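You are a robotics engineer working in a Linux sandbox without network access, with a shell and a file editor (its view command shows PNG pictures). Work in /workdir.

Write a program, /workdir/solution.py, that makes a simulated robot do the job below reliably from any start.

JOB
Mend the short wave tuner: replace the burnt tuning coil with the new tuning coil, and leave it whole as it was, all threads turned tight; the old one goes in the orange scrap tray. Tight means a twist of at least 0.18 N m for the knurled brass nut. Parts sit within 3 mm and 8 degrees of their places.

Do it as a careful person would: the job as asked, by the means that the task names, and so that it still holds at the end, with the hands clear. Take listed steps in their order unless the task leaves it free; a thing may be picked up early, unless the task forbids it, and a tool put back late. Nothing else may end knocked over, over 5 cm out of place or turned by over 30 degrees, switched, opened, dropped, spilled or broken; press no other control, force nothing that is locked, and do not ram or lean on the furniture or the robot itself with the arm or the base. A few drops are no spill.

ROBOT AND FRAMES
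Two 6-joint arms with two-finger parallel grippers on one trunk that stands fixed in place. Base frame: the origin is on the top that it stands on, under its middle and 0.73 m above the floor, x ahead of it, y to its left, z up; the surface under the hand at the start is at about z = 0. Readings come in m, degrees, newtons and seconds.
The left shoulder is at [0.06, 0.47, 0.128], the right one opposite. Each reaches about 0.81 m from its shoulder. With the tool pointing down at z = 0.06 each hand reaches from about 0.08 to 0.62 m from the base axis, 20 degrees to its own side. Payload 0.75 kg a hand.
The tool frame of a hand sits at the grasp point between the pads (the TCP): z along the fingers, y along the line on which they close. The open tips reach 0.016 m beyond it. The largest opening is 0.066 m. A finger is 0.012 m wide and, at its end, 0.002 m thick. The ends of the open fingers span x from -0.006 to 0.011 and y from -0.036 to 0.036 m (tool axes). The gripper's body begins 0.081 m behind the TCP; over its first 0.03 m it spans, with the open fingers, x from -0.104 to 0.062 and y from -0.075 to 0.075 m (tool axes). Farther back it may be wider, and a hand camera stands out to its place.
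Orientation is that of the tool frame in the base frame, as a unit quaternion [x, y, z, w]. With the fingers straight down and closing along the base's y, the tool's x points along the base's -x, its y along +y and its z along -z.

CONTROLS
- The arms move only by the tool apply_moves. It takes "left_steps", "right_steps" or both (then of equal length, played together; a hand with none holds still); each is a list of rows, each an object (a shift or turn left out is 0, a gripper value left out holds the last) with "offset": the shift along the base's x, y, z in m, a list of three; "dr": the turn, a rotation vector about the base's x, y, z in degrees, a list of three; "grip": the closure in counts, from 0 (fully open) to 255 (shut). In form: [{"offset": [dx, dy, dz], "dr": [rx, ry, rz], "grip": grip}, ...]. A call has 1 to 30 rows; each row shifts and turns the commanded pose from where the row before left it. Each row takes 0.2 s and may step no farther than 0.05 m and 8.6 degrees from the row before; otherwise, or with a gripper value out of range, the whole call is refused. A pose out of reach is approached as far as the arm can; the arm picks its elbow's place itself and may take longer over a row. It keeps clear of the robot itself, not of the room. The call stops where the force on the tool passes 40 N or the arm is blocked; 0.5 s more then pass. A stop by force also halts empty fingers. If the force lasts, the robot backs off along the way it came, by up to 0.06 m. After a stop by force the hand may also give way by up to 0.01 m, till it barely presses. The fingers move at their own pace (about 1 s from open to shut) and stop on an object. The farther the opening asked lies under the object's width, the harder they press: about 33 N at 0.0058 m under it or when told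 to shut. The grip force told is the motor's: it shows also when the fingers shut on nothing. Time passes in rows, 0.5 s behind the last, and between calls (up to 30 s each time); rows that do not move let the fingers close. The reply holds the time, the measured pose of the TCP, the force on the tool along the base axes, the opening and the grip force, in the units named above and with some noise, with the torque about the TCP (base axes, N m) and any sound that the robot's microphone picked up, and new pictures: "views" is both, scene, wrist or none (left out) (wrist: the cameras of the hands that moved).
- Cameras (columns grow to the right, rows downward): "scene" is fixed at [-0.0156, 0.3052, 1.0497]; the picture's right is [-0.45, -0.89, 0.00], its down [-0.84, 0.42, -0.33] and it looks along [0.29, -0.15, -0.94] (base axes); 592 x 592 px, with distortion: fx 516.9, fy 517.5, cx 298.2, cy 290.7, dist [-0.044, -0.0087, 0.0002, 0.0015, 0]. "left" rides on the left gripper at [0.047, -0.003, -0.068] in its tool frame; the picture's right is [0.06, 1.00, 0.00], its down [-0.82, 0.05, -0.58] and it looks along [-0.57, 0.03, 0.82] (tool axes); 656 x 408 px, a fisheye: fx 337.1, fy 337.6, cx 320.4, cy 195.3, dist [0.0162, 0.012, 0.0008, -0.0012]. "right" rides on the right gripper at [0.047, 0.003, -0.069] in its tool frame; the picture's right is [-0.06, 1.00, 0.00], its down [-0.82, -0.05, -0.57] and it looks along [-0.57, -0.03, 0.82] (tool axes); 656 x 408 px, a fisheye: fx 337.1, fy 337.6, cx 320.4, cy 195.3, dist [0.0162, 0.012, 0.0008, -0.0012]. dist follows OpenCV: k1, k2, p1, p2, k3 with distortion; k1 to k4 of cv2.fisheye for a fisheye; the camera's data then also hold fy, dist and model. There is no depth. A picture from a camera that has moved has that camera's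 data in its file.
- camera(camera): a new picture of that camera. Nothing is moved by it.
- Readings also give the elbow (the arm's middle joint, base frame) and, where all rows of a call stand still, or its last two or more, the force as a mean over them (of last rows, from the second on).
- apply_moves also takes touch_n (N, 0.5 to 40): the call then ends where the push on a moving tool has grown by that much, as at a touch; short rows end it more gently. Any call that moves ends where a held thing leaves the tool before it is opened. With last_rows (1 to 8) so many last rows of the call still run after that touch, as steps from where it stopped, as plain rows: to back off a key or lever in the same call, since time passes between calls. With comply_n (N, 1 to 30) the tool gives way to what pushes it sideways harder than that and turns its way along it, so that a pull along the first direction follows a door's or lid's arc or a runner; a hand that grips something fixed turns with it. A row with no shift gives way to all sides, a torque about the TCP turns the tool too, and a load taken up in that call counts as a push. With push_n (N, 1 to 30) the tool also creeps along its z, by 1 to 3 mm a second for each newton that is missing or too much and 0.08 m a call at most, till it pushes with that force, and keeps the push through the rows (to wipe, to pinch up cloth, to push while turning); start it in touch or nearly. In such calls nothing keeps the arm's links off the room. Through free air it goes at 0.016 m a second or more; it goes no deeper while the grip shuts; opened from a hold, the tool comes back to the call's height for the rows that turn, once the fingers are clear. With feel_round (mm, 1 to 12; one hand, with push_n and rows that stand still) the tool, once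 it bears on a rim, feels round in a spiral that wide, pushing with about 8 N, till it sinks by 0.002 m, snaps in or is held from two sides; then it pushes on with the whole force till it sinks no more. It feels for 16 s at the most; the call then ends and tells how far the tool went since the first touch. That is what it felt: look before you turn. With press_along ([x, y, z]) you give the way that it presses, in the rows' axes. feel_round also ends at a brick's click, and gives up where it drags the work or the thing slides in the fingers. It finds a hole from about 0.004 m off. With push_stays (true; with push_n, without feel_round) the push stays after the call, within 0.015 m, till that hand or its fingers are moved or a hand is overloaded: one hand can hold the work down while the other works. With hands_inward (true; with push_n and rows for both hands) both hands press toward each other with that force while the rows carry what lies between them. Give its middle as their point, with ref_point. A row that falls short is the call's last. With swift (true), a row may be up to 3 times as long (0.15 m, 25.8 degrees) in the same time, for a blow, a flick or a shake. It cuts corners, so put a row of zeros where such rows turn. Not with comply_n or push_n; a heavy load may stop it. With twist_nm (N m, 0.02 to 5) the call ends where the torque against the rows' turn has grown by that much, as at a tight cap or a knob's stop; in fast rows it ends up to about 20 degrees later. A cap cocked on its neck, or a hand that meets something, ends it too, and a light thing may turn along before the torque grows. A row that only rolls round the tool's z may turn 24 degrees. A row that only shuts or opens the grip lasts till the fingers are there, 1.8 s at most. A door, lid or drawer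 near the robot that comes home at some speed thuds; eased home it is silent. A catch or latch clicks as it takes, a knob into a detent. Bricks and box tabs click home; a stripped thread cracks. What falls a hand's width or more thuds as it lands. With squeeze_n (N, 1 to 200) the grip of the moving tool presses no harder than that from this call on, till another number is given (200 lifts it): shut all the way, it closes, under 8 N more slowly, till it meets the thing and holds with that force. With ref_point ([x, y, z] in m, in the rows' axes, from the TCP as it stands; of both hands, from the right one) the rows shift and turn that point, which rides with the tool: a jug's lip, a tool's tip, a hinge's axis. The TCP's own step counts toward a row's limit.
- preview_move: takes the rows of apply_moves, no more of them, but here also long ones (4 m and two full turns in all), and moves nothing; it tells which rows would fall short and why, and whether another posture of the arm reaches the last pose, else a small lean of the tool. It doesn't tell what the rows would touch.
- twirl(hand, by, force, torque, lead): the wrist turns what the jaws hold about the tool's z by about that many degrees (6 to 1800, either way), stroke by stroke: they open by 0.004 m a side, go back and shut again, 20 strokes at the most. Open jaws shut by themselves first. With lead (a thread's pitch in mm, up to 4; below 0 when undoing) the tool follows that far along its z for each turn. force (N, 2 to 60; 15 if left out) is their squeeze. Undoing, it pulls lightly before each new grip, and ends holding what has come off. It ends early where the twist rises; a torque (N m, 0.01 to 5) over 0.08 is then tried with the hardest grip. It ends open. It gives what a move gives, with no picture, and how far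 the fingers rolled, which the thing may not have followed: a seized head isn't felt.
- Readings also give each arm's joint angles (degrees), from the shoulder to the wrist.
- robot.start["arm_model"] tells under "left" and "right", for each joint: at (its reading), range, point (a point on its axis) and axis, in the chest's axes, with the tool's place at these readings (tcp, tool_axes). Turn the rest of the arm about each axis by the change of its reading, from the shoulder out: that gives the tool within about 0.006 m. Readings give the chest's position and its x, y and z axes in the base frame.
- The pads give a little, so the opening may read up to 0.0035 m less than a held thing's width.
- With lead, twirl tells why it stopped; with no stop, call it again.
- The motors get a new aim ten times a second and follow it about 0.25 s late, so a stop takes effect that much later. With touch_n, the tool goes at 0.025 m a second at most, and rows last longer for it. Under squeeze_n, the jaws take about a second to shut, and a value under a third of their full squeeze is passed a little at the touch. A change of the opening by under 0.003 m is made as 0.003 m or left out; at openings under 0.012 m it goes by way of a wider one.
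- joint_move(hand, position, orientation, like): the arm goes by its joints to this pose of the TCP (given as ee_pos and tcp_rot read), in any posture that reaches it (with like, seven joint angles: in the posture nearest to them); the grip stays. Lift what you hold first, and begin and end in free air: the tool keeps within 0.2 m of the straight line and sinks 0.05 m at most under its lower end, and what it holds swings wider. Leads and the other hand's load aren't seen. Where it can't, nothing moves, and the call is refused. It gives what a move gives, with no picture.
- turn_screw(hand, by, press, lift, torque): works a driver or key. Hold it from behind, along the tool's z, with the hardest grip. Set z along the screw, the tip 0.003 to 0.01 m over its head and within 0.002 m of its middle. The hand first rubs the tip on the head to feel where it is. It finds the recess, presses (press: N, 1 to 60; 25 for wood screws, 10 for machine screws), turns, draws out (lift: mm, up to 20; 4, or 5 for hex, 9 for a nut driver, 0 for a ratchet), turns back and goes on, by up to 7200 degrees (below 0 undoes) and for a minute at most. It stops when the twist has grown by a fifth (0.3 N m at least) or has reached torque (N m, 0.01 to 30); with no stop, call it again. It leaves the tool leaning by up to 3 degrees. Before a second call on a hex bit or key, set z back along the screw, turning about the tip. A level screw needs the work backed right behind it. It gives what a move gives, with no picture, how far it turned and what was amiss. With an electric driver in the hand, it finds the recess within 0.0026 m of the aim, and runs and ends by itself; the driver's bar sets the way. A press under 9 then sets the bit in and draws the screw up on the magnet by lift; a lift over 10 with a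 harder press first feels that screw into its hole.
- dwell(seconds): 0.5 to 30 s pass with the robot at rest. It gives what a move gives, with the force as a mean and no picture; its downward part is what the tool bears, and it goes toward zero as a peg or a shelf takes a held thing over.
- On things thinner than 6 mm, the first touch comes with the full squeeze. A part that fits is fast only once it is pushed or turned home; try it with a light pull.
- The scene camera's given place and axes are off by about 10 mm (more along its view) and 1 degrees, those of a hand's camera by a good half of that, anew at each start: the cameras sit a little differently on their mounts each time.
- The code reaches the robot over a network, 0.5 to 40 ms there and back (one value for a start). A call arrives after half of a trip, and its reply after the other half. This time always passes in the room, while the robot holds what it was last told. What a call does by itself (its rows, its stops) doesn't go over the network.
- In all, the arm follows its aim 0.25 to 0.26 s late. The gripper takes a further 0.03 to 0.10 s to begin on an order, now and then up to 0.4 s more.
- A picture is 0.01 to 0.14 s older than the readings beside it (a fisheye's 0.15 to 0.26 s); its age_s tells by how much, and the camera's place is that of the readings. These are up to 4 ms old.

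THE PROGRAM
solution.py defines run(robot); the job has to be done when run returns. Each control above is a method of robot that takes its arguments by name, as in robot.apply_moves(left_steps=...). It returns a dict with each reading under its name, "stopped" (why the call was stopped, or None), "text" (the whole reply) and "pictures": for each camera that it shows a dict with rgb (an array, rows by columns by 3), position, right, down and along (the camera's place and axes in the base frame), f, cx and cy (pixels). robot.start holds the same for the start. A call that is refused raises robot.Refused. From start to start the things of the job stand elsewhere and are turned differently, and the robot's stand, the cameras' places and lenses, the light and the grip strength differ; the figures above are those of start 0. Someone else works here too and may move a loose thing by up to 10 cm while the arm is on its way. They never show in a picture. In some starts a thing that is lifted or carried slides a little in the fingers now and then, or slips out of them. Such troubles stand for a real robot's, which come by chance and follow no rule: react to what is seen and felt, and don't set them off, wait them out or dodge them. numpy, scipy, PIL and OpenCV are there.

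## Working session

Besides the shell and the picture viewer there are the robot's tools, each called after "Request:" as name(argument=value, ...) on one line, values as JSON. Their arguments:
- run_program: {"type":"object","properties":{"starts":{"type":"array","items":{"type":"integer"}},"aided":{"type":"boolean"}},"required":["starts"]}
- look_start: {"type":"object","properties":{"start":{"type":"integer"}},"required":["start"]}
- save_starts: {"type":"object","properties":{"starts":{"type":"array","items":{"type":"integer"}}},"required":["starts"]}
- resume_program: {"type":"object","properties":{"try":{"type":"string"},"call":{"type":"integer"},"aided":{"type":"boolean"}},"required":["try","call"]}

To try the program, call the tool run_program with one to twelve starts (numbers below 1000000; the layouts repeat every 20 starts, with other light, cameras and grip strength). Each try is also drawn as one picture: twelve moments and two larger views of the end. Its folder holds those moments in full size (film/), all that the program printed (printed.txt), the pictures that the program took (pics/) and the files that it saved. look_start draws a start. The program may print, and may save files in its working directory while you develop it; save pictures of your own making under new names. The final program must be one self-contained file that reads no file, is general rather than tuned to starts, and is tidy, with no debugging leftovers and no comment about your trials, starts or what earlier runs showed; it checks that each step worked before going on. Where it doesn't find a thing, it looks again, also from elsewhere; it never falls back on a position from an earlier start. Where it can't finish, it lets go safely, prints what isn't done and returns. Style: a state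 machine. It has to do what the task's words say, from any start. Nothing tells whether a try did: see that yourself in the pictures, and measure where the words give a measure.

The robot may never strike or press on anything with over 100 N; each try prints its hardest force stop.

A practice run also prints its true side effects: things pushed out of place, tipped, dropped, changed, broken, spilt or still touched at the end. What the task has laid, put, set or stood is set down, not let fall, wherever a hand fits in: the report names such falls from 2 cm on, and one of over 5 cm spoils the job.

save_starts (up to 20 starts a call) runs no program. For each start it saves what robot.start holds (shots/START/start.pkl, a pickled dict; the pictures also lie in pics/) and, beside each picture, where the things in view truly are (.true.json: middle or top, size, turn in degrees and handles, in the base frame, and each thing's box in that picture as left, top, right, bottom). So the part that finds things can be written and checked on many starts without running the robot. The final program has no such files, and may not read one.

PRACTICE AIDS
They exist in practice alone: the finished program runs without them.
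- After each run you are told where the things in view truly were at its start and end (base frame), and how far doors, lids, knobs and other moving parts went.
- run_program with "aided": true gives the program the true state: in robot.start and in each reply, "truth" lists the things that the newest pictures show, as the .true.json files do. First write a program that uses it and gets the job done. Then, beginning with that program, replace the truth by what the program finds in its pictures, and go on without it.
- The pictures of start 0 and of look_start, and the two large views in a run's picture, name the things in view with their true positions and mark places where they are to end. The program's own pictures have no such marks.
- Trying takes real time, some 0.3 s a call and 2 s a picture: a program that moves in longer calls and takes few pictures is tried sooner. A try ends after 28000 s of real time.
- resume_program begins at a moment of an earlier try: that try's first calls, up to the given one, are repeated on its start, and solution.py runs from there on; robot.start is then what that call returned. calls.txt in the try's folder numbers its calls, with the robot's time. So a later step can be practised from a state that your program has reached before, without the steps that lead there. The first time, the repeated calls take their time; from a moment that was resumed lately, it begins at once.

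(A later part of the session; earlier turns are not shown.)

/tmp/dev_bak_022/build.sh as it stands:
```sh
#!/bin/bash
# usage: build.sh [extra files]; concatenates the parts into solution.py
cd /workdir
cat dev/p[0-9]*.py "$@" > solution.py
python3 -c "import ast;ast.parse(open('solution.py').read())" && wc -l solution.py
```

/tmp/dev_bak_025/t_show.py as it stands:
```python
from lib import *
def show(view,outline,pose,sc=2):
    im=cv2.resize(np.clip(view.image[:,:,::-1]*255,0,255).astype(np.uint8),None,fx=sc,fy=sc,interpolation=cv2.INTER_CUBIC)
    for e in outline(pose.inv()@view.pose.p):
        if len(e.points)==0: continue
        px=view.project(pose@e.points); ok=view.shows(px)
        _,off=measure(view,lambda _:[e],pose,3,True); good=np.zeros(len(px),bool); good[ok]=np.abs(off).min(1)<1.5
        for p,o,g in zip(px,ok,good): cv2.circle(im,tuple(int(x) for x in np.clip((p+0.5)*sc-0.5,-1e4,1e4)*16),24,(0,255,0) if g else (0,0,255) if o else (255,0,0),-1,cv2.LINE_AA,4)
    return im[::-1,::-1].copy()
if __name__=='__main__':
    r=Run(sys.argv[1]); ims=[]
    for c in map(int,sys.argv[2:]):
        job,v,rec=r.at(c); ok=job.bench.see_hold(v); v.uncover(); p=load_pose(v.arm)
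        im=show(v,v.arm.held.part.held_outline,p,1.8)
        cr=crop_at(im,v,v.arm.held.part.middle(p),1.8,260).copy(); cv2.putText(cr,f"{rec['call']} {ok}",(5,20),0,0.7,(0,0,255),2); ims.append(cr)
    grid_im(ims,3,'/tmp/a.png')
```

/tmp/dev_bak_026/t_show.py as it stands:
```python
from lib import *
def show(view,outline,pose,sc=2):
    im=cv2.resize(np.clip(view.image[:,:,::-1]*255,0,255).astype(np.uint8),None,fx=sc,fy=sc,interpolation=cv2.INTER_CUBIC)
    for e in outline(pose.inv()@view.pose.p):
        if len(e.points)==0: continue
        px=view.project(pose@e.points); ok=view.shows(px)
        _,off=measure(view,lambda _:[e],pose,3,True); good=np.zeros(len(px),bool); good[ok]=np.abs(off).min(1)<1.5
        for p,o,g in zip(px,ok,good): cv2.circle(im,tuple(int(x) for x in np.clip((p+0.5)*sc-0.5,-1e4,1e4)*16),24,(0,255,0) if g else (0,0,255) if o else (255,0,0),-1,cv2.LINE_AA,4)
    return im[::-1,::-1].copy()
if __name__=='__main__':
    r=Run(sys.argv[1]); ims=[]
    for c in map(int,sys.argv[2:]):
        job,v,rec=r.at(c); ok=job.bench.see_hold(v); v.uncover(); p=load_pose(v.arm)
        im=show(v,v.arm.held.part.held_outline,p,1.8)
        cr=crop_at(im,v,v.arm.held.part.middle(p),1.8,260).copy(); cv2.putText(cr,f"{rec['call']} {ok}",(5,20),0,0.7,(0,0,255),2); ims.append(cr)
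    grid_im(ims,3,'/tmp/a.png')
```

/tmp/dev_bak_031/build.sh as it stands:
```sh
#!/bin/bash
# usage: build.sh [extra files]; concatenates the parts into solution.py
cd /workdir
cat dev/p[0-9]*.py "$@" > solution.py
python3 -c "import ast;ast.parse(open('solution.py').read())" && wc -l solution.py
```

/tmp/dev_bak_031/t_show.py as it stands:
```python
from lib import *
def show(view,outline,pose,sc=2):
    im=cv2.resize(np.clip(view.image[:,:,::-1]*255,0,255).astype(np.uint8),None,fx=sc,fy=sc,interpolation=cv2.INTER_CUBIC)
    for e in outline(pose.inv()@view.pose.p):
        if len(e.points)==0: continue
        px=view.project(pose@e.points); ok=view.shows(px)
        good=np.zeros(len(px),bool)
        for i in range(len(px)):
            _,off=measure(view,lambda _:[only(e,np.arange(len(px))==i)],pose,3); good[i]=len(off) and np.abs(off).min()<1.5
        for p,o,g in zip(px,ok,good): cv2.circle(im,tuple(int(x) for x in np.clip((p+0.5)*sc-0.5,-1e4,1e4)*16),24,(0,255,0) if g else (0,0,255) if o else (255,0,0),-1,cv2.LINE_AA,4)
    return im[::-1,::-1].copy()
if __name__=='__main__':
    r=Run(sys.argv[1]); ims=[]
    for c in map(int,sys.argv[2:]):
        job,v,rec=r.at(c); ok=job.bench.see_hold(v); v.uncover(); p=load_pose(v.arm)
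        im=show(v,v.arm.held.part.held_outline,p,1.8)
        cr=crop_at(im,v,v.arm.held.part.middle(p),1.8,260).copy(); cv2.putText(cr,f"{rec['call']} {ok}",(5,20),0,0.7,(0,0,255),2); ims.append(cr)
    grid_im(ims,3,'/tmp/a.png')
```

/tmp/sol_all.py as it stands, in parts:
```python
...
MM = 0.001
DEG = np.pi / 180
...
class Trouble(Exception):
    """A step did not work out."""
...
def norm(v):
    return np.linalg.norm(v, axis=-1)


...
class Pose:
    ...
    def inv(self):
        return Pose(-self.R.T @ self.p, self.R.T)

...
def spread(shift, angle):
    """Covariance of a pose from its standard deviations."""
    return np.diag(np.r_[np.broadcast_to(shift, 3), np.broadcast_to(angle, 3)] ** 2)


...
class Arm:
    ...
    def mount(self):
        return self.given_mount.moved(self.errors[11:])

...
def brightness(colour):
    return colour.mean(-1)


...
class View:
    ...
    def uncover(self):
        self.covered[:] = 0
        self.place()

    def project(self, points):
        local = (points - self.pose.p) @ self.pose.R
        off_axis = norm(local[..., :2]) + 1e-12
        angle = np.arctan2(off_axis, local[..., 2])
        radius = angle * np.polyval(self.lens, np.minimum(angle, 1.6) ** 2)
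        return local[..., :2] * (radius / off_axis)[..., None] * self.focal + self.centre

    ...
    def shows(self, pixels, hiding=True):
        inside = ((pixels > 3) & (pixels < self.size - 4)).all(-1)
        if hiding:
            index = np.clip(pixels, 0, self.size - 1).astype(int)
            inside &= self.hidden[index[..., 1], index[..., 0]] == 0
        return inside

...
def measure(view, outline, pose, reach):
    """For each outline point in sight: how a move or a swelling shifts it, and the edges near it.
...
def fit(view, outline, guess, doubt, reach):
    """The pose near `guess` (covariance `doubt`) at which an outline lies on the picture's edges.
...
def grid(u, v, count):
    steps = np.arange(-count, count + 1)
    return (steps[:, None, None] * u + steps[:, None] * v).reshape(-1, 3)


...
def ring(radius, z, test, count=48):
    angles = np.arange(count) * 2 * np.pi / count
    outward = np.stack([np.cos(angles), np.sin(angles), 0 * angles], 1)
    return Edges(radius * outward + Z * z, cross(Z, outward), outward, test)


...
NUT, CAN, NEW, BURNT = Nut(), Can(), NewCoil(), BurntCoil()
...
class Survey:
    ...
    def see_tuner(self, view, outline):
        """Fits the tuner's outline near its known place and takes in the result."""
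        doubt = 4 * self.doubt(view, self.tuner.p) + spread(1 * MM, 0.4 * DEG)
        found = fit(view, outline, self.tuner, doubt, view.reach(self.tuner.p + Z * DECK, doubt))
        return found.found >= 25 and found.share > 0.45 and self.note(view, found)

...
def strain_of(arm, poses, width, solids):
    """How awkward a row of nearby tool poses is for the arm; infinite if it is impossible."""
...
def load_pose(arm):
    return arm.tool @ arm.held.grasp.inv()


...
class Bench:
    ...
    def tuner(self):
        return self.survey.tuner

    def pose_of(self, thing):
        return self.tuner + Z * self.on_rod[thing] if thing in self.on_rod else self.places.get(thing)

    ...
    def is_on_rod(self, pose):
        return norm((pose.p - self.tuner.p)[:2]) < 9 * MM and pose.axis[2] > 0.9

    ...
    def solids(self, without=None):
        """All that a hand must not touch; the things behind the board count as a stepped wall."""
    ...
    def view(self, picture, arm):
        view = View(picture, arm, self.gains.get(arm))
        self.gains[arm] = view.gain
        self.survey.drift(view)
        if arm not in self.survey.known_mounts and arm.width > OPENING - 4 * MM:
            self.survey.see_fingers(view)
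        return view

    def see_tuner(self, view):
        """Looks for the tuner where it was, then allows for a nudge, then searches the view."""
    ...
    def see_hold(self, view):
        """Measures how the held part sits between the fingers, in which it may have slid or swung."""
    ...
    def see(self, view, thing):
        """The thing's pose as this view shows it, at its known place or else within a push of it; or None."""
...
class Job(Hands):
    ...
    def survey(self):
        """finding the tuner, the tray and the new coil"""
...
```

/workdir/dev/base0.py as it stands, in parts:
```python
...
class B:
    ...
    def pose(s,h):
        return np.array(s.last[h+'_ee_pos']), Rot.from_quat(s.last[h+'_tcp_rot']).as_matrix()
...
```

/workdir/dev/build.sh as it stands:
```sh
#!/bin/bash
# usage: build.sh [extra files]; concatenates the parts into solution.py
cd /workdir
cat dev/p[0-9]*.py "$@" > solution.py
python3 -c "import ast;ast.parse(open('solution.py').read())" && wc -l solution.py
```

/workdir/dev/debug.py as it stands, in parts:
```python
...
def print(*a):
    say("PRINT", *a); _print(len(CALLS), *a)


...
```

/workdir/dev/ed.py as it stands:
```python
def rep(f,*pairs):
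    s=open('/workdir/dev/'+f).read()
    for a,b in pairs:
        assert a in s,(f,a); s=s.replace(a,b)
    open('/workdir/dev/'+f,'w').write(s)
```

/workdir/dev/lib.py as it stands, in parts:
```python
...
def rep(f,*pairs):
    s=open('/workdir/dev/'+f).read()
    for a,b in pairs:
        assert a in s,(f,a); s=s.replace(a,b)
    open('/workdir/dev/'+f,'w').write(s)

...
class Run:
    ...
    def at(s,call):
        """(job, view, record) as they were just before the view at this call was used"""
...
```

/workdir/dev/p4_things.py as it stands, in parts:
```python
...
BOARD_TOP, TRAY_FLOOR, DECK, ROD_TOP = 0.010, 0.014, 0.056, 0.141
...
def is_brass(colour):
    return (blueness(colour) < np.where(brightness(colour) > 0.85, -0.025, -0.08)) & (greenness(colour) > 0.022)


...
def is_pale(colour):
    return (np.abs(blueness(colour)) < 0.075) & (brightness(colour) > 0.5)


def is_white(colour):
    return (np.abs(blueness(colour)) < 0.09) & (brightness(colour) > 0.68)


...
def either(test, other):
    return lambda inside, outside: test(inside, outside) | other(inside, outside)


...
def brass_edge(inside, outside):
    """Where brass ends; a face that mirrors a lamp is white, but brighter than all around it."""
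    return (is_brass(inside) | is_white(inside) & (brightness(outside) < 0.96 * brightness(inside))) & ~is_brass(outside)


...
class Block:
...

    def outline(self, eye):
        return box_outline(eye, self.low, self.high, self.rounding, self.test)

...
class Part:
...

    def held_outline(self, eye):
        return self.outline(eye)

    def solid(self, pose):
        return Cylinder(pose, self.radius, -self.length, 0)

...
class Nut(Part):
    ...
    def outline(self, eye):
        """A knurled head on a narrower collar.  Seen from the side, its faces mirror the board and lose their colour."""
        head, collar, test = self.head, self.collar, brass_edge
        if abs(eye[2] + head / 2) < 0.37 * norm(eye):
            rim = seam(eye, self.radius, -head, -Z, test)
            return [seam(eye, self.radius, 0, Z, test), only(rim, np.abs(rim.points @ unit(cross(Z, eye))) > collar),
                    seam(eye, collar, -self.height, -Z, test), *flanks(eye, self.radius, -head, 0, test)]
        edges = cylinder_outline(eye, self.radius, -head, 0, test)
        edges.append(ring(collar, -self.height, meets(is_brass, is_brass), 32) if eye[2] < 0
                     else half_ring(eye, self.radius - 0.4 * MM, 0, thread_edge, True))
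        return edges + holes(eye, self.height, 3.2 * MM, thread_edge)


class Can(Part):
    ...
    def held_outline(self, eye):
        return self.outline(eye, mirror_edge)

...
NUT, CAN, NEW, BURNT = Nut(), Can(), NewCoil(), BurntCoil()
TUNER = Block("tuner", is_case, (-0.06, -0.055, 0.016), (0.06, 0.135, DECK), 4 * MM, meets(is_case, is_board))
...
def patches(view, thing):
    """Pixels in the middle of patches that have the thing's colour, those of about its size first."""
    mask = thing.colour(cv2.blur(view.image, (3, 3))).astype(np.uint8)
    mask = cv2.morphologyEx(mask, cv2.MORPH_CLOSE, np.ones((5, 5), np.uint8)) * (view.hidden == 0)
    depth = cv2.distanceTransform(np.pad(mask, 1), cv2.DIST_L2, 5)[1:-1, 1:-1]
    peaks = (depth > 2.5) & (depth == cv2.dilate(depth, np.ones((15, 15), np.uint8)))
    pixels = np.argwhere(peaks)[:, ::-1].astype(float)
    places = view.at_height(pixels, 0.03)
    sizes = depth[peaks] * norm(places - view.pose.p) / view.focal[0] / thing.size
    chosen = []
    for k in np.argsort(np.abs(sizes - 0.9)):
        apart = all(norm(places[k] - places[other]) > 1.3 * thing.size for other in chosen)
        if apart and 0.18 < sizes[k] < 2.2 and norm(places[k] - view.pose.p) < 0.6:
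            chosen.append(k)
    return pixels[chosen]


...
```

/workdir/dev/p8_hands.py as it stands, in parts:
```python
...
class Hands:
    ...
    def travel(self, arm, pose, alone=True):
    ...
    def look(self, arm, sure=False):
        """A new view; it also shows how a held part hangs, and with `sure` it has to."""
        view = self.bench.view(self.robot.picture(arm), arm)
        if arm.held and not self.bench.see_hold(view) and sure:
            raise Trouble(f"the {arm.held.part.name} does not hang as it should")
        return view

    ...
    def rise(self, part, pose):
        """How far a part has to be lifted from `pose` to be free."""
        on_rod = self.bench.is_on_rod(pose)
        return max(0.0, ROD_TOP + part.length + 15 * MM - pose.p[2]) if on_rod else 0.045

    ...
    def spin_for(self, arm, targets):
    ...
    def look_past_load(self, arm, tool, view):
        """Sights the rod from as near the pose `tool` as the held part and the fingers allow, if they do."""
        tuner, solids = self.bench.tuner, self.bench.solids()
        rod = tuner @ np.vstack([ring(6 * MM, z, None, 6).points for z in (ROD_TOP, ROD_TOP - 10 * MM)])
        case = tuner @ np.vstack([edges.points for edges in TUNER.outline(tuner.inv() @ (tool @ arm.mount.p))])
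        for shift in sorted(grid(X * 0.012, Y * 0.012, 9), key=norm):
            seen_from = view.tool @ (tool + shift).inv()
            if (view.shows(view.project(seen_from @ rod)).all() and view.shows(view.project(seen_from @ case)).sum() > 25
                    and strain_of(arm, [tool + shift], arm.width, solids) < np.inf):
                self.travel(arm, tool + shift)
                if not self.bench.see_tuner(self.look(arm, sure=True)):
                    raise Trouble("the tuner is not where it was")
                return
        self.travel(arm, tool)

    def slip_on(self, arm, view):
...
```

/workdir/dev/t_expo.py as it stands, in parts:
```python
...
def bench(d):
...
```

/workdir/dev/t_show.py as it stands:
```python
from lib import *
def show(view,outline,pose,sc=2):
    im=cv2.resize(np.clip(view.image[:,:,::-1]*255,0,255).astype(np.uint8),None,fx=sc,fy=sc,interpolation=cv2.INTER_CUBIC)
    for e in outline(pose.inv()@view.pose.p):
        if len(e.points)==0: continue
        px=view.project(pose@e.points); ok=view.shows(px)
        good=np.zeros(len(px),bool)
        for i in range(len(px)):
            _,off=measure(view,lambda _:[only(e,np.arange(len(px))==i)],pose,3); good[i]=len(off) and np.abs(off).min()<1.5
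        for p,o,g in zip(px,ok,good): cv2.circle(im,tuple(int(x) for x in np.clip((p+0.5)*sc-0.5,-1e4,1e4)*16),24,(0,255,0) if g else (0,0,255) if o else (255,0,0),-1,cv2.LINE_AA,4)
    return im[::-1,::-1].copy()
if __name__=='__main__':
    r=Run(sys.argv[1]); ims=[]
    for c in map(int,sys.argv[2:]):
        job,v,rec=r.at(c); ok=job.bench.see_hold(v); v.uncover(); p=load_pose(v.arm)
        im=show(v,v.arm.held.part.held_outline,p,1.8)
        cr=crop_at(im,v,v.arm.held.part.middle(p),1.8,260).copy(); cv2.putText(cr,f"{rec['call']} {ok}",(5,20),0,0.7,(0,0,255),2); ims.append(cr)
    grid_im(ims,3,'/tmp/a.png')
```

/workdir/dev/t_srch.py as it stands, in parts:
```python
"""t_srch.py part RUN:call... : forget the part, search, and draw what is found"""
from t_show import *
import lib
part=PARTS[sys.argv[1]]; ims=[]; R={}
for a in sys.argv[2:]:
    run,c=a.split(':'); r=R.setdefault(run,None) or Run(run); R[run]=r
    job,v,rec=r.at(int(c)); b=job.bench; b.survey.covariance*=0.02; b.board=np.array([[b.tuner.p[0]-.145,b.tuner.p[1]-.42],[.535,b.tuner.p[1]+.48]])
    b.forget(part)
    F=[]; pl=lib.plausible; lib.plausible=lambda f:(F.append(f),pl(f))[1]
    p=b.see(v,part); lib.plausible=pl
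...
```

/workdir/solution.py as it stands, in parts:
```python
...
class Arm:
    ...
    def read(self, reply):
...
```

View /tmp/a.png

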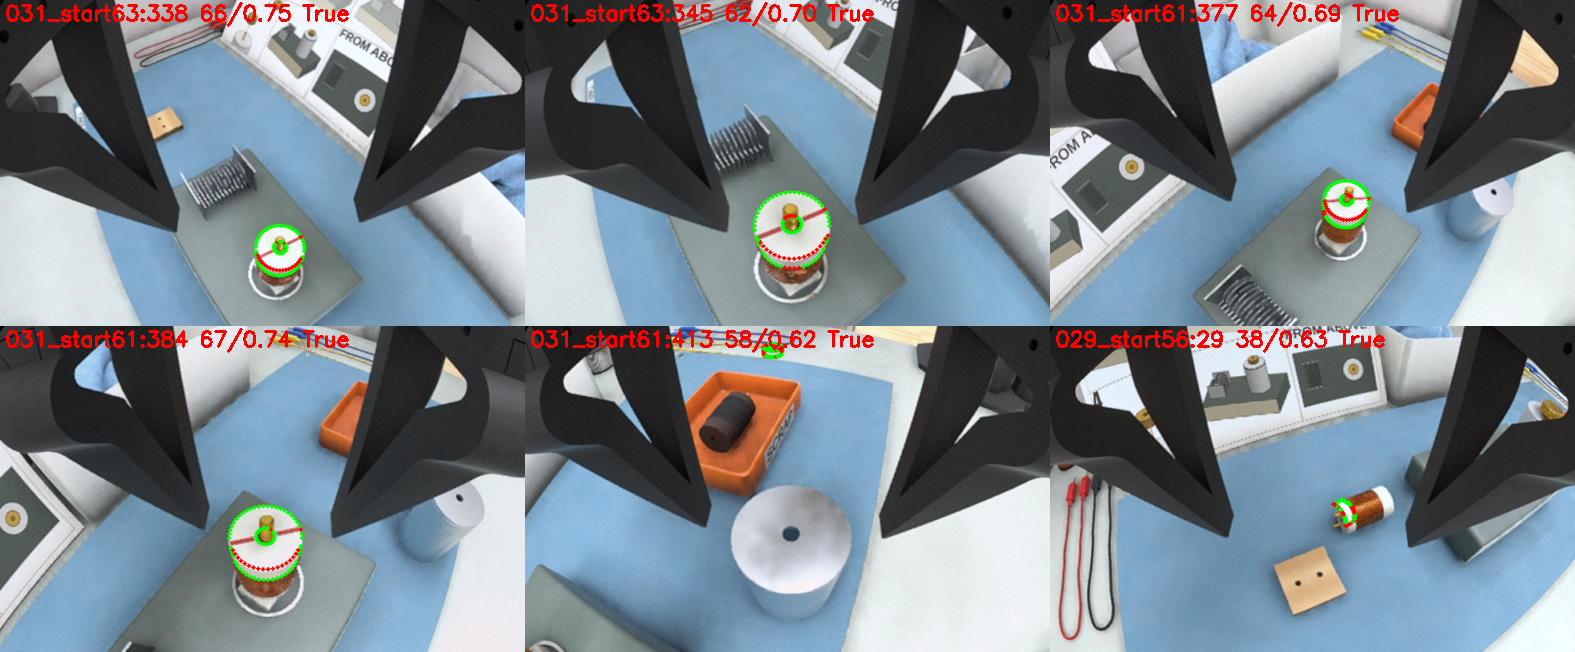

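View /tmp/b.png

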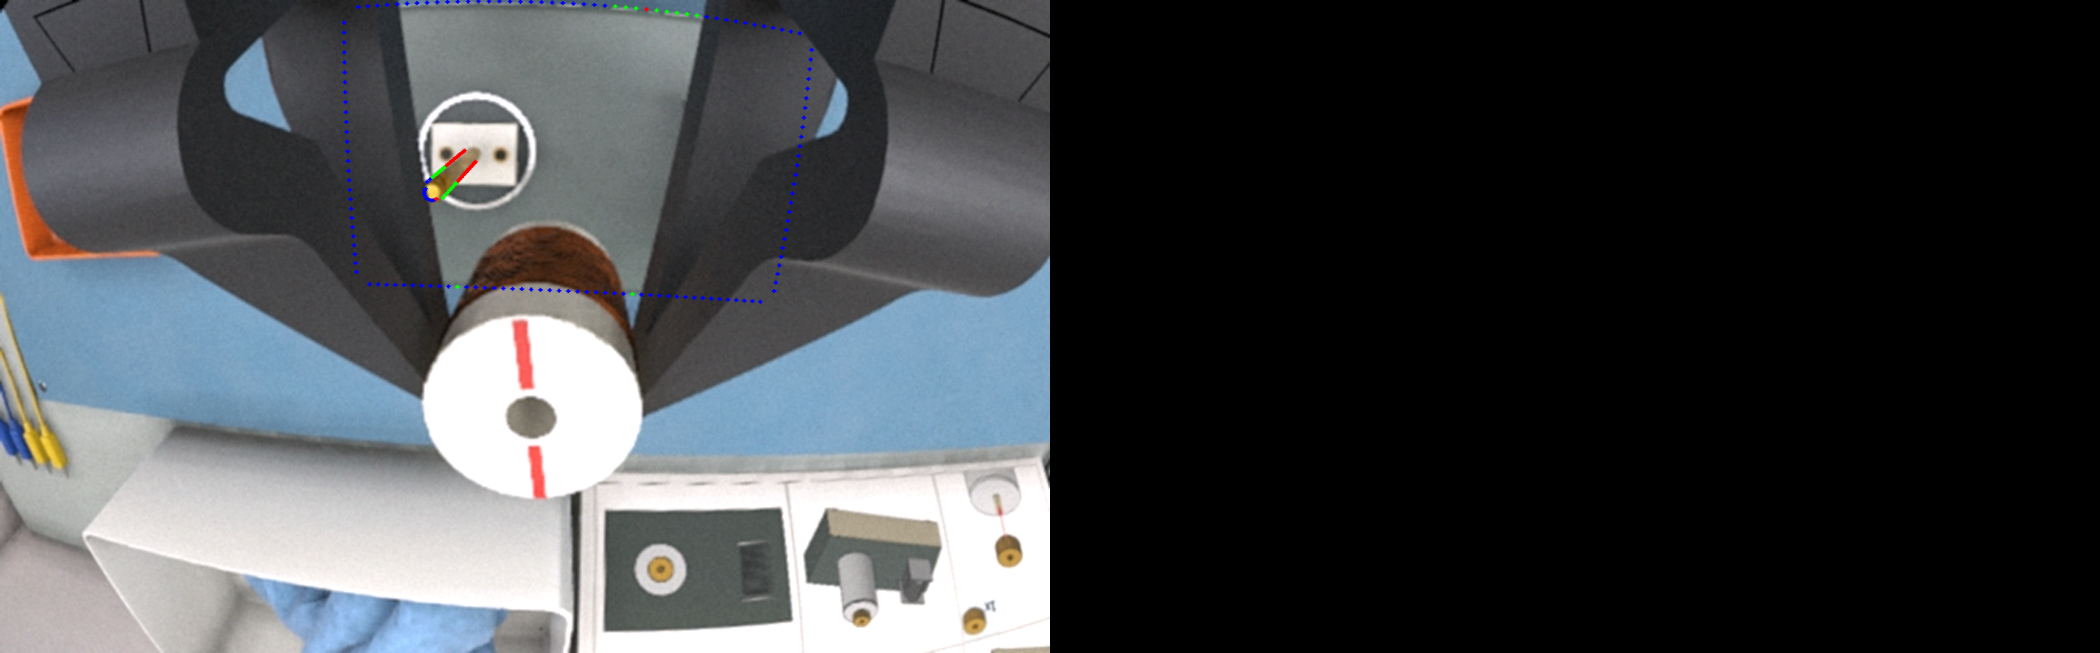

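```bash
cd /workdir/dev; cat > /tmp/e.py <<'E'
from ed import rep
rep('p4_things.py',
('''    """Where brass ends; a face that mirrors a lamp is white, but brighter than all around it."""
    return (is_brass(inside) | is_white(inside) & (brightness(outside) < 0.96 * brightness(inside))) & ~is_brass(outside)
''','''    """Where brass ends; a face that mirrors a lamp is white, and only a little brighter than the bench."""
    glaring = is_white(inside) & is_pale(outside) & (brightness(outside) < 0.96 * brightness(inside))
    return (is_brass(inside) | glaring) & ~is_brass(outside)


def glare_edge(inside, outside):
    return is_white(inside) & (brightness(outside) < brightness(inside) - 0.15)
'''),
('''    def outline(self, eye):
        """A knurled''','''    def held_outline(self, eye):
        return [edges._replace(test=either(edges.test, glare_edge)) for edges in self.outline(eye)]

    def outline(self, eye):
        """A knurled'''),
('norm(places[k] - view.pose.p) < 0.6:','norm(places[k] - view.pose.p) < min(0.6, 32 * thing.size):'),
)
rep('p8_hands.py',
('''        tuner, solids = self.bench.tuner, self.bench.solids()
        rod = tuner @ np.vstack([ring(6 * MM, z, None, 6).points for z in (ROD_TOP, ROD_TOP - 10 * MM)])
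        case = tuner @ np.vstack([edges.points for edges in TUNER.outline(tuner.inv() @ (tool @ arm.mount.p))])
        for shift in sorted(grid(X * 0.012, Y * 0.012, 9), key=norm):
            seen_from = view.tool @ (tool + shift).inv()
            if (view.shows(view.project(seen_from @ rod)).all() and view.shows(view.project(seen_from @ case)).sum() > 25
                    and strain_of(arm, [tool + shift], arm.width, solids) < np.inf):
                self.travel(arm, tool + shift)
                if not self.bench.see_tuner(self.look(arm, sure=True)):
                    raise Trouble("the tuner is not where it was")
                return
        self.travel(arm, tool)
''','''        tuner, solids, missed = self.bench.tuner, self.bench.solids(), []
        marks = [Z * ROD_TOP, Z * (ROD_TOP - 10 * MM), *(e.points for e in TUNER.outline(tuner.inv() @ (tool @ arm.mount.p)))]
        marks = tuner @ (np.vstack(marks) + ring(6 * MM, 0, None, 6).points[:, None])
        for shift in sorted(grid(X * 0.012, Y * 0.012, 9), key=norm):
            shown = view.shows(view.project(view.tool @ (tool + shift).inv() @ marks)).all(0)
            if (shown[:2].all() and shown.sum() > 22 and len(missed) < 3 and all(norm(shift - old) > 0.02 for old in missed)
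                    and strain_of(arm, [tool + shift], arm.width, solids) < np.inf):
                self.travel(arm, tool + shift)
                if self.bench.see_tuner(self.look(arm, sure=True)):
                    return
                missed.append(shift)
        if missed:
            raise Trouble("the tuner is not where it was")
        self.travel(arm, tool)
'''))
E
PYTHONPATH=.:$PYTHONPATH python3 /tmp/e.py;  R="031_start63 031_start61 029_start56"; python3 t_glare.py $R | cut -c1-130; python3 t_reg.py $R | grep nut; python3 t_false.py nut 1 $R
cat > t_past.py <<'E'
"""replay the choice of look_past_load"""
from lib import *
import re
for run in sys.argv[1:]:
    r=Run(run); last=None
    for k,rec in enumerate(r.views):
        nxt=r.views[k+1] if k+1<len(r.views) else None
        if not rec['held'] or (last and last['held']) or not nxt or not nxt['held']: last=rec; continue
        last=rec
        job,v,_=r.at(rec['call']); b=job.bench; b.board=np.array([[b.tuner.p[0]-.145,-.5],[.53,.5]]); arm=v.arm; part=arm.held.part
        if part is BURNT or b.is_on_rod(load_pose(arm)): continue
        b.see_hold(v)
        try: spun=job.spin_for(arm,[b.tuner+Z*part.loose])
        except Trouble: continue
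        tool=spun@arm.held.grasp+Z*job.rise(part,spun); T=[]
        job.travel=lambda a,p:T.append((p.p-tool.p)[:2]*1e3); job.look=lambda *a,**k:None; b.see_tuner=lambda v:False
        try: job.look_past_load(arm,tool,v); T.append('none')
        except Trouble: pass
        print(run,rec['call'],part.name,T)
E
python3 t_past.py $R
```

```text
031_start63  180 d0.20 t  0 | 0.89 6.0  0.88 6.0  | 0.89 6.0  0.88 6.0  | 0.78 5.9  0.81 5.9  | 0.51 5.7  0.00 ----
031_start63  183 d0.19 t  0 | 0.91 6.0  0.91 6.0  | 0.91 6.0  0.93 6.0  | 0.81 5.9  0.80 5.9  | 0.60 5.6  0.00 ----
031_start63  187 d0.12 t  0 | 0.82 6.1  0.83 6.2  | 0.81 6.1  0.83 6.1  | 0.70 6.2  0.70 6.3  | 0.49 6.1  0.00 ----
031_start63  220 d0.25 t  0 | 1.00 6.9  0.99 7.0  | 0.99 6.9  0.99 7.0  | 0.96 6.9  0.96 6.9  | 0.71 7.0  0.72 7.0 
031_start63  372 d0.25 t  0 | 0.97 6.4  0.97 6.4  | 0.97 6.4  0.97 6.4  | 0.84 6.4  0.82 6.5  | 0.58 6.4  0.58 6.4 
031_start63  420 d0.19 t  0 | 0.89 5.8  0.88 5.8  | 0.88 5.8  0.88 5.8  | 0.79 5.8  0.81 5.7  | 0.57 5.5  0.61 5.5 
031_start63  424 d0.12 t  0 | 0.77 5.7  0.78 5.7  | 0.75 5.7  0.79 5.7  | 0.52 5.7  0.53 5.7  | 0.45 5.8  0.00 ----
031_start63  429 d0.19 t  0 | 0.90 6.0  0.91 6.0  | 0.91 6.0  0.91 6.0  | 0.87 5.9  0.85 5.9  | 0.60 5.7  0.60 5.6 
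031_start63  433 d0.11 t  0 | 0.85 5.3  0.85 5.2  | 0.84 5.3  0.87 5.2  | 0.85 5.3  0.87 5.2  | 0.87 5.3  0.85 5.3 
031_start61  148 d0.20 t  0 | 0.91 2.6  0.92 2.6  | 0.91 2.6  0.92 2.6  | 0.90 2.6  0.91 2.6  | 0.87 2.5  0.84 2.5 
031_start61  151 d0.19 t  0 | 0.90 2.6  0.91 2.6  | 0.90 2.6  0.91 2.6  | 0.87 2.6  0.88 2.6  | 0.82 2.5  0.80 2.4 
031_start61  155 d0.13 t  0 | 0.80 3.2  0.79 3.2  | 0.79 3.2  0.79 3.2  | 0.69 3.0  0.71 3.0  | 0.45 3.1  0.00 ----
031_start61  462 d0.19 t  0 | 0.92 2.9  0.93 2.9  | 0.92 2.9  0.93 2.9  | 0.93 3.0  0.96 3.0  | 0.99 3.0  0.99 3.0 
031_start61  466 d0.13 t  0 | 0.50 3.0  0.00 ---- | 0.71 3.1  0.72 3.1  | 0.71 3.1  0.72 3.1  | 0.61 3.1  0.61 3.1 
031_start61  490 d0.20 t 90 | 0.93 2.2  0.93 2.1  | 0.95 2.2  0.93 2.1  | 0.95 2.2  0.93 2.1  | 0.95 2.2  0.95 2.1 
031_start61  493 d0.18 t 90 | 0.94 4.4  0.95 4.4  | 0.95 4.4  0.95 4.4  | 0.95 4.4  0.95 4.4  | 0.95 4.4  0.95 4.4 
031_start61  497 d0.20 t 90 | 0.91 2.4  0.89 2.3  | 0.91 2.5  0.89 2.3  | 0.91 2.5  0.91 2.5  | 0.91 2.5  0.89 2.2 
031_start61  500 d0.18 t 90 | 0.95 4.5  0.96 4.5  | 0.95 4.5  0.96 4.5  | 0.95 4.5  0.96 4.5  | 0.95 4.5  0.96 4.5 
031_start61  504 d0.12 t 90 | 0.97 3.2  0.96 3.2  | 0.97 3.2  0.96 3.2  | 0.97 3.2  0.96 3.2  | 0.97 3.2  0.97 3.2 
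029_start56  191 d0.19 t  0 | 0.92 4.6  0.92 4.6  | 0.92 4.6  0.92 4.6  | 0.88 4.5  0.86 4.6  | 0.74 4.5  0.76 4.5 
('hold', 'nut', '') 17 med [2.06 0.95 0.85 0.  ] min share 0.69
('see ', 'nut', '') 26 med [1.48 0.83 0.91 0.  ] min share 0.71
('see ', 'nut', 'rod') 60 med [0.68 0.71 0.87 0.  ] min share 0.8
('nut', 'lie', 'ok') 5 [0.89 0.91 0.95]
('nut', 'out', 'FALSE') 1 031_start61:413(53/0.57)
('nut', 'out', 'none') 42 
('nut', 'out', 'ok') 45 [0.8  0.83 0.87]
('nut', 'stand', 'ok') 34 [0.72 0.8  0.92]
33 s
031_start63 308 new coil [array([24.,  0.]), array([ 12., -24.]), array([ 36., -24.])]
031_start63 386 can [array([-24.,  24.]), array([-48.,  12.]), array([ 48., -24.])]
031_start63 442 nut [array([12., 12.]), array([-12.,  24.]), array([36.,  0.])]
031_start61 313 new coil [array([ 24., -12.]), array([ 48., -12.]), array([-60.,  60.])]
031_start61 345 new coil [array([12., 24.]), array([ 24., -12.]), array([ 48., -12.])]
031_start61 430 can [array([-24., -24.]), array([36.,  0.]), array([-48., -12.])]
031_start61 477 nut [array([12., 24.]), array([-24., -24.]), array([-36.,   0.])]
031_start61 514 nut [array([12., 12.]), array([36., 12.]), array([-36., -24.])]
```

```bash
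cd /workdir/dev; cat > t_rim.py <<'E'
from t_show import *
res=[]
for run in sys.argv[1:]:
    r=Run(run)
    for rec in r.views:
        job,v,_=r.at(rec['call']); b=job.bench; b.survey.covariance*=0.02; b.board=np.array([[b.tuner.p[0]-.145,-.5],[.53,.5]])
        held=rec['held'] and rec['held'][0]=='nut'
        if held:
            if not b.see_hold(v): continue
            v.uncover(); p=load_pose(v.arm); O=NUT.held_outline
        elif NUT in b.on_rod and norm(b.pose_of(NUT).p-v.pose.p)<0.13:
            b.see_tuner(v); p=b.see(v,NUT); O=NUT.outline
        else: continue
        eye=p.inv()@v.pose.p
        if eye[2]<0 or len(O(eye))<6: continue
        d=spread(2*MM,3*DEG)
        a=fit(v,O,p,d,4); o=fit(v,lambda e:[x for k,x in enumerate(O(e)) if k!=4],p,d,4)
        rows,off=measure(v,lambda e:[O(e)[4]],o.pose,4); m=off[np.arange(len(off)),np.abs(off).argmin(1)]
        mm=norm(p.p-v.pose.p)/v.focal[0]*1e3
        res.append((bool(held),np.median(m[np.isfinite(m)])*mm if np.isfinite(m).any() else np.nan,np.isfinite(m).mean(),*(v.tool.R.T@(a.pose@(-Z*.013)-o.pose@(-Z*.013))*1e3)))
res=np.array(res)
for h in (0,1): x=res[res[:,0]==h]; print(h,len(x),np.nanmedian(x,0),np.nanstd(x,0))
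E
python3 t_rim.py 031_start63 031_start61 029_start56; python3 t_srch.py nut 031_start61:413; python3 - <<'E'
import cv2
im=cv2.imread('/tmp/a.png'); cv2.imwrite('/tmp/a.png',cv2.resize(im[:120,150:400],None,fx=4,fy=4))
E
```

```text
0 52 [ 0.    0.39  1.   -0.08  0.01 -0.06] [0.   0.13 0.03 0.15 0.07 0.19]
1 14 [ 1.    0.43  1.    0.01 -0.04 -0.12] [0.   0.15 0.04 0.31 0.05 0.29]
```

```bash
cd /workdir/dev; sed -i 's/half_ring(eye, self.radius - 0.4 \* MM, 0, thread_edge, True)/half_ring(eye, self.radius, 0, thread_edge, True)/' p4_things.py; python3 t_rim.py 031_start63 031_start61 029_start56
```

```text
Traceback (most recent call last):
  File "/workdir/dev/t_rim.py", line 18, in <module>
    rows,off=measure(v,lambda e:[O(e)[4]],o.pose,4); m=off[np.arange(len(off)),np.abs(off).argmin(1)]
             ~~~~~~~^^^^^^^^^^^^^^^^^^^^^^^^^^^^^^^
  File "/tmp/sol_all.py", line 574, in measure
    for edges in outline(pose.inv() @ view.pose.p):
                 ~~~~~~~^^^^^^^^^^^^^^^^^^^^^^^^^^
  File "/workdir/dev/t_rim.py", line 18, in <lambda>
    rows,off=measure(v,lambda e:[O(e)[4]],o.pose,4); m=off[np.arange(len(off)),np.abs(off).argmin(1)]
                                 ~~~~^^^
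IndexError: list index out of range
```

View /tmp/a.png

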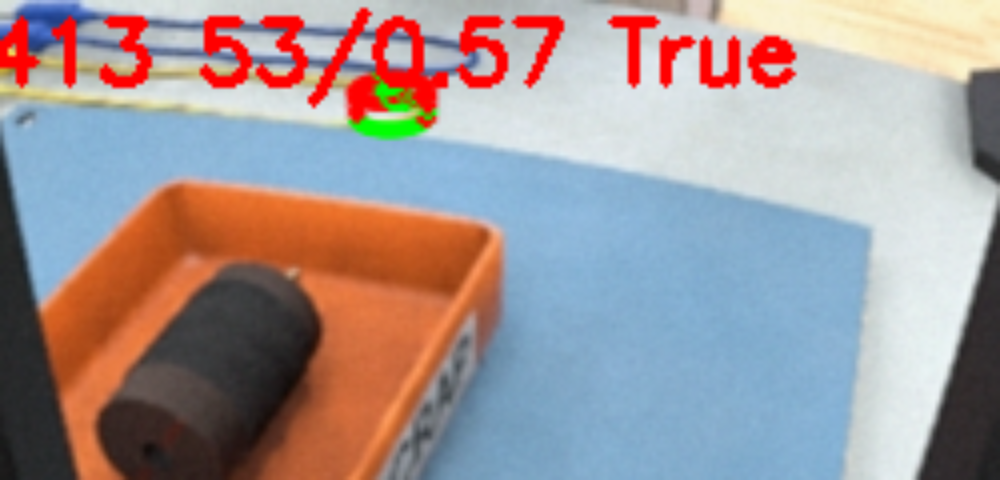

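```bash
cd /workdir/dev; sed -i 's/min(0.6, 32 \* thing.size)/min(0.6, 30 * thing.size)/' p4_things.py; sed -i 's/if eye\[2\]<0 or len(O(eye))<6: continue/if eye[2]<0 or len(O(eye))<6 or eye[2]<0.4*norm(eye) or norm(eye[:2])<0.02: continue/' t_rim.py; R="031_start63 031_start61 029_start56"; python3 t_rim.py $R; python3 t_false.py "nut,can,new coil,burnt coil" 2 $R; python3 t_reg.py $R
```

```text
0 52 [ 0.    0.04  1.    0.02 -0.02 -0.03] [0.   0.13 0.02 0.07 0.06 0.07]
1 14 [ 1.    0.09  1.    0.03 -0.03 -0.05] [0.   0.17 0.03 0.08 0.07 0.11]
('burnt coil', 'lie', 'ok') 2 [0.64 0.65 0.71]
('burnt coil', 'out', 'none') 14 
('burnt coil', 'stand', 'ok') 9 [0.78 0.79 0.83]
('can', 'out', 'none') 27 
('can', 'stand', 'none') 4 031_start63:139(0/0.0) 031_start61:384(0/0.0) 031_start61:408(0/0.0) 029_start56:140(0/0.0)
('can', 'stand', 'ok') 6 [0.7  0.71 0.73]
('new coil', 'lie', 'none') 1 029_start56:268(0/0.0)
('new coil', 'lie', 'ok') 7 [0.7  0.71 0.74]
('new coil', 'out', 'none') 35 
('new coil', 'out', 'ok') 1 [0.75 0.75 0.75]
('new coil', 'stand', 'ok') 6 [0.54 0.56 0.63]
('nut', 'lie', 'ok') 2 [0.98 0.98 0.98]
('nut', 'out', 'none') 23 
('nut', 'out', 'ok') 23 [0.82 0.86 0.89]
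('nut', 'stand', 'ok') 16 [0.69 0.81 0.91]
69 s
('hold', 'burnt coil', '') 6 med [1.93 1.49 0.71 0.  ] min share 0.65
('hold', 'can', '') 14 med [1.56 0.28 0.88 0.  ] min share 0.82
('hold', 'new coil', '') 13 med [1.13 0.51 0.71 0.  ] min share 0.63
('hold', 'nut', '') 17 med [1.85 1.18 0.88 0.  ] min share 0.74
('see ', 'burnt coil', '') 4 med [4.49 1.34 0.77 0.  ] min share 0.63
('see ', 'burnt coil', 'rod') 12 med [1.53 2.39 0.83 0.  ] min share 0.67
('see ', 'can', '') 11 med [1.61 0.38 0.82 0.  ] min share 0.59
('see ', 'can', 'rod') 8 med [1.15 0.28 0.73 0.  ] min share 0.69
('see ', 'new coil', '') 11 med [1.56 0.24 0.85 0.  ] min share 0.73
('see ', 'new coil', 'rod') 6 med [1.14 0.89 0.61 0.  ] min share 0.53
('see ', 'nut', '') 26 med [1.52 1.08 0.91 0.  ] min share 0.7
('see ', 'nut', 'rod') 60 med [0.63 1.1  0.9  0.  ] min share 0.82
```

```bash
cd /workdir; dev/build.sh dev/debug.py; python3 -c "import ast;ast.parse(open('solution.py').read())"
```

```text
2293 solution.py
```

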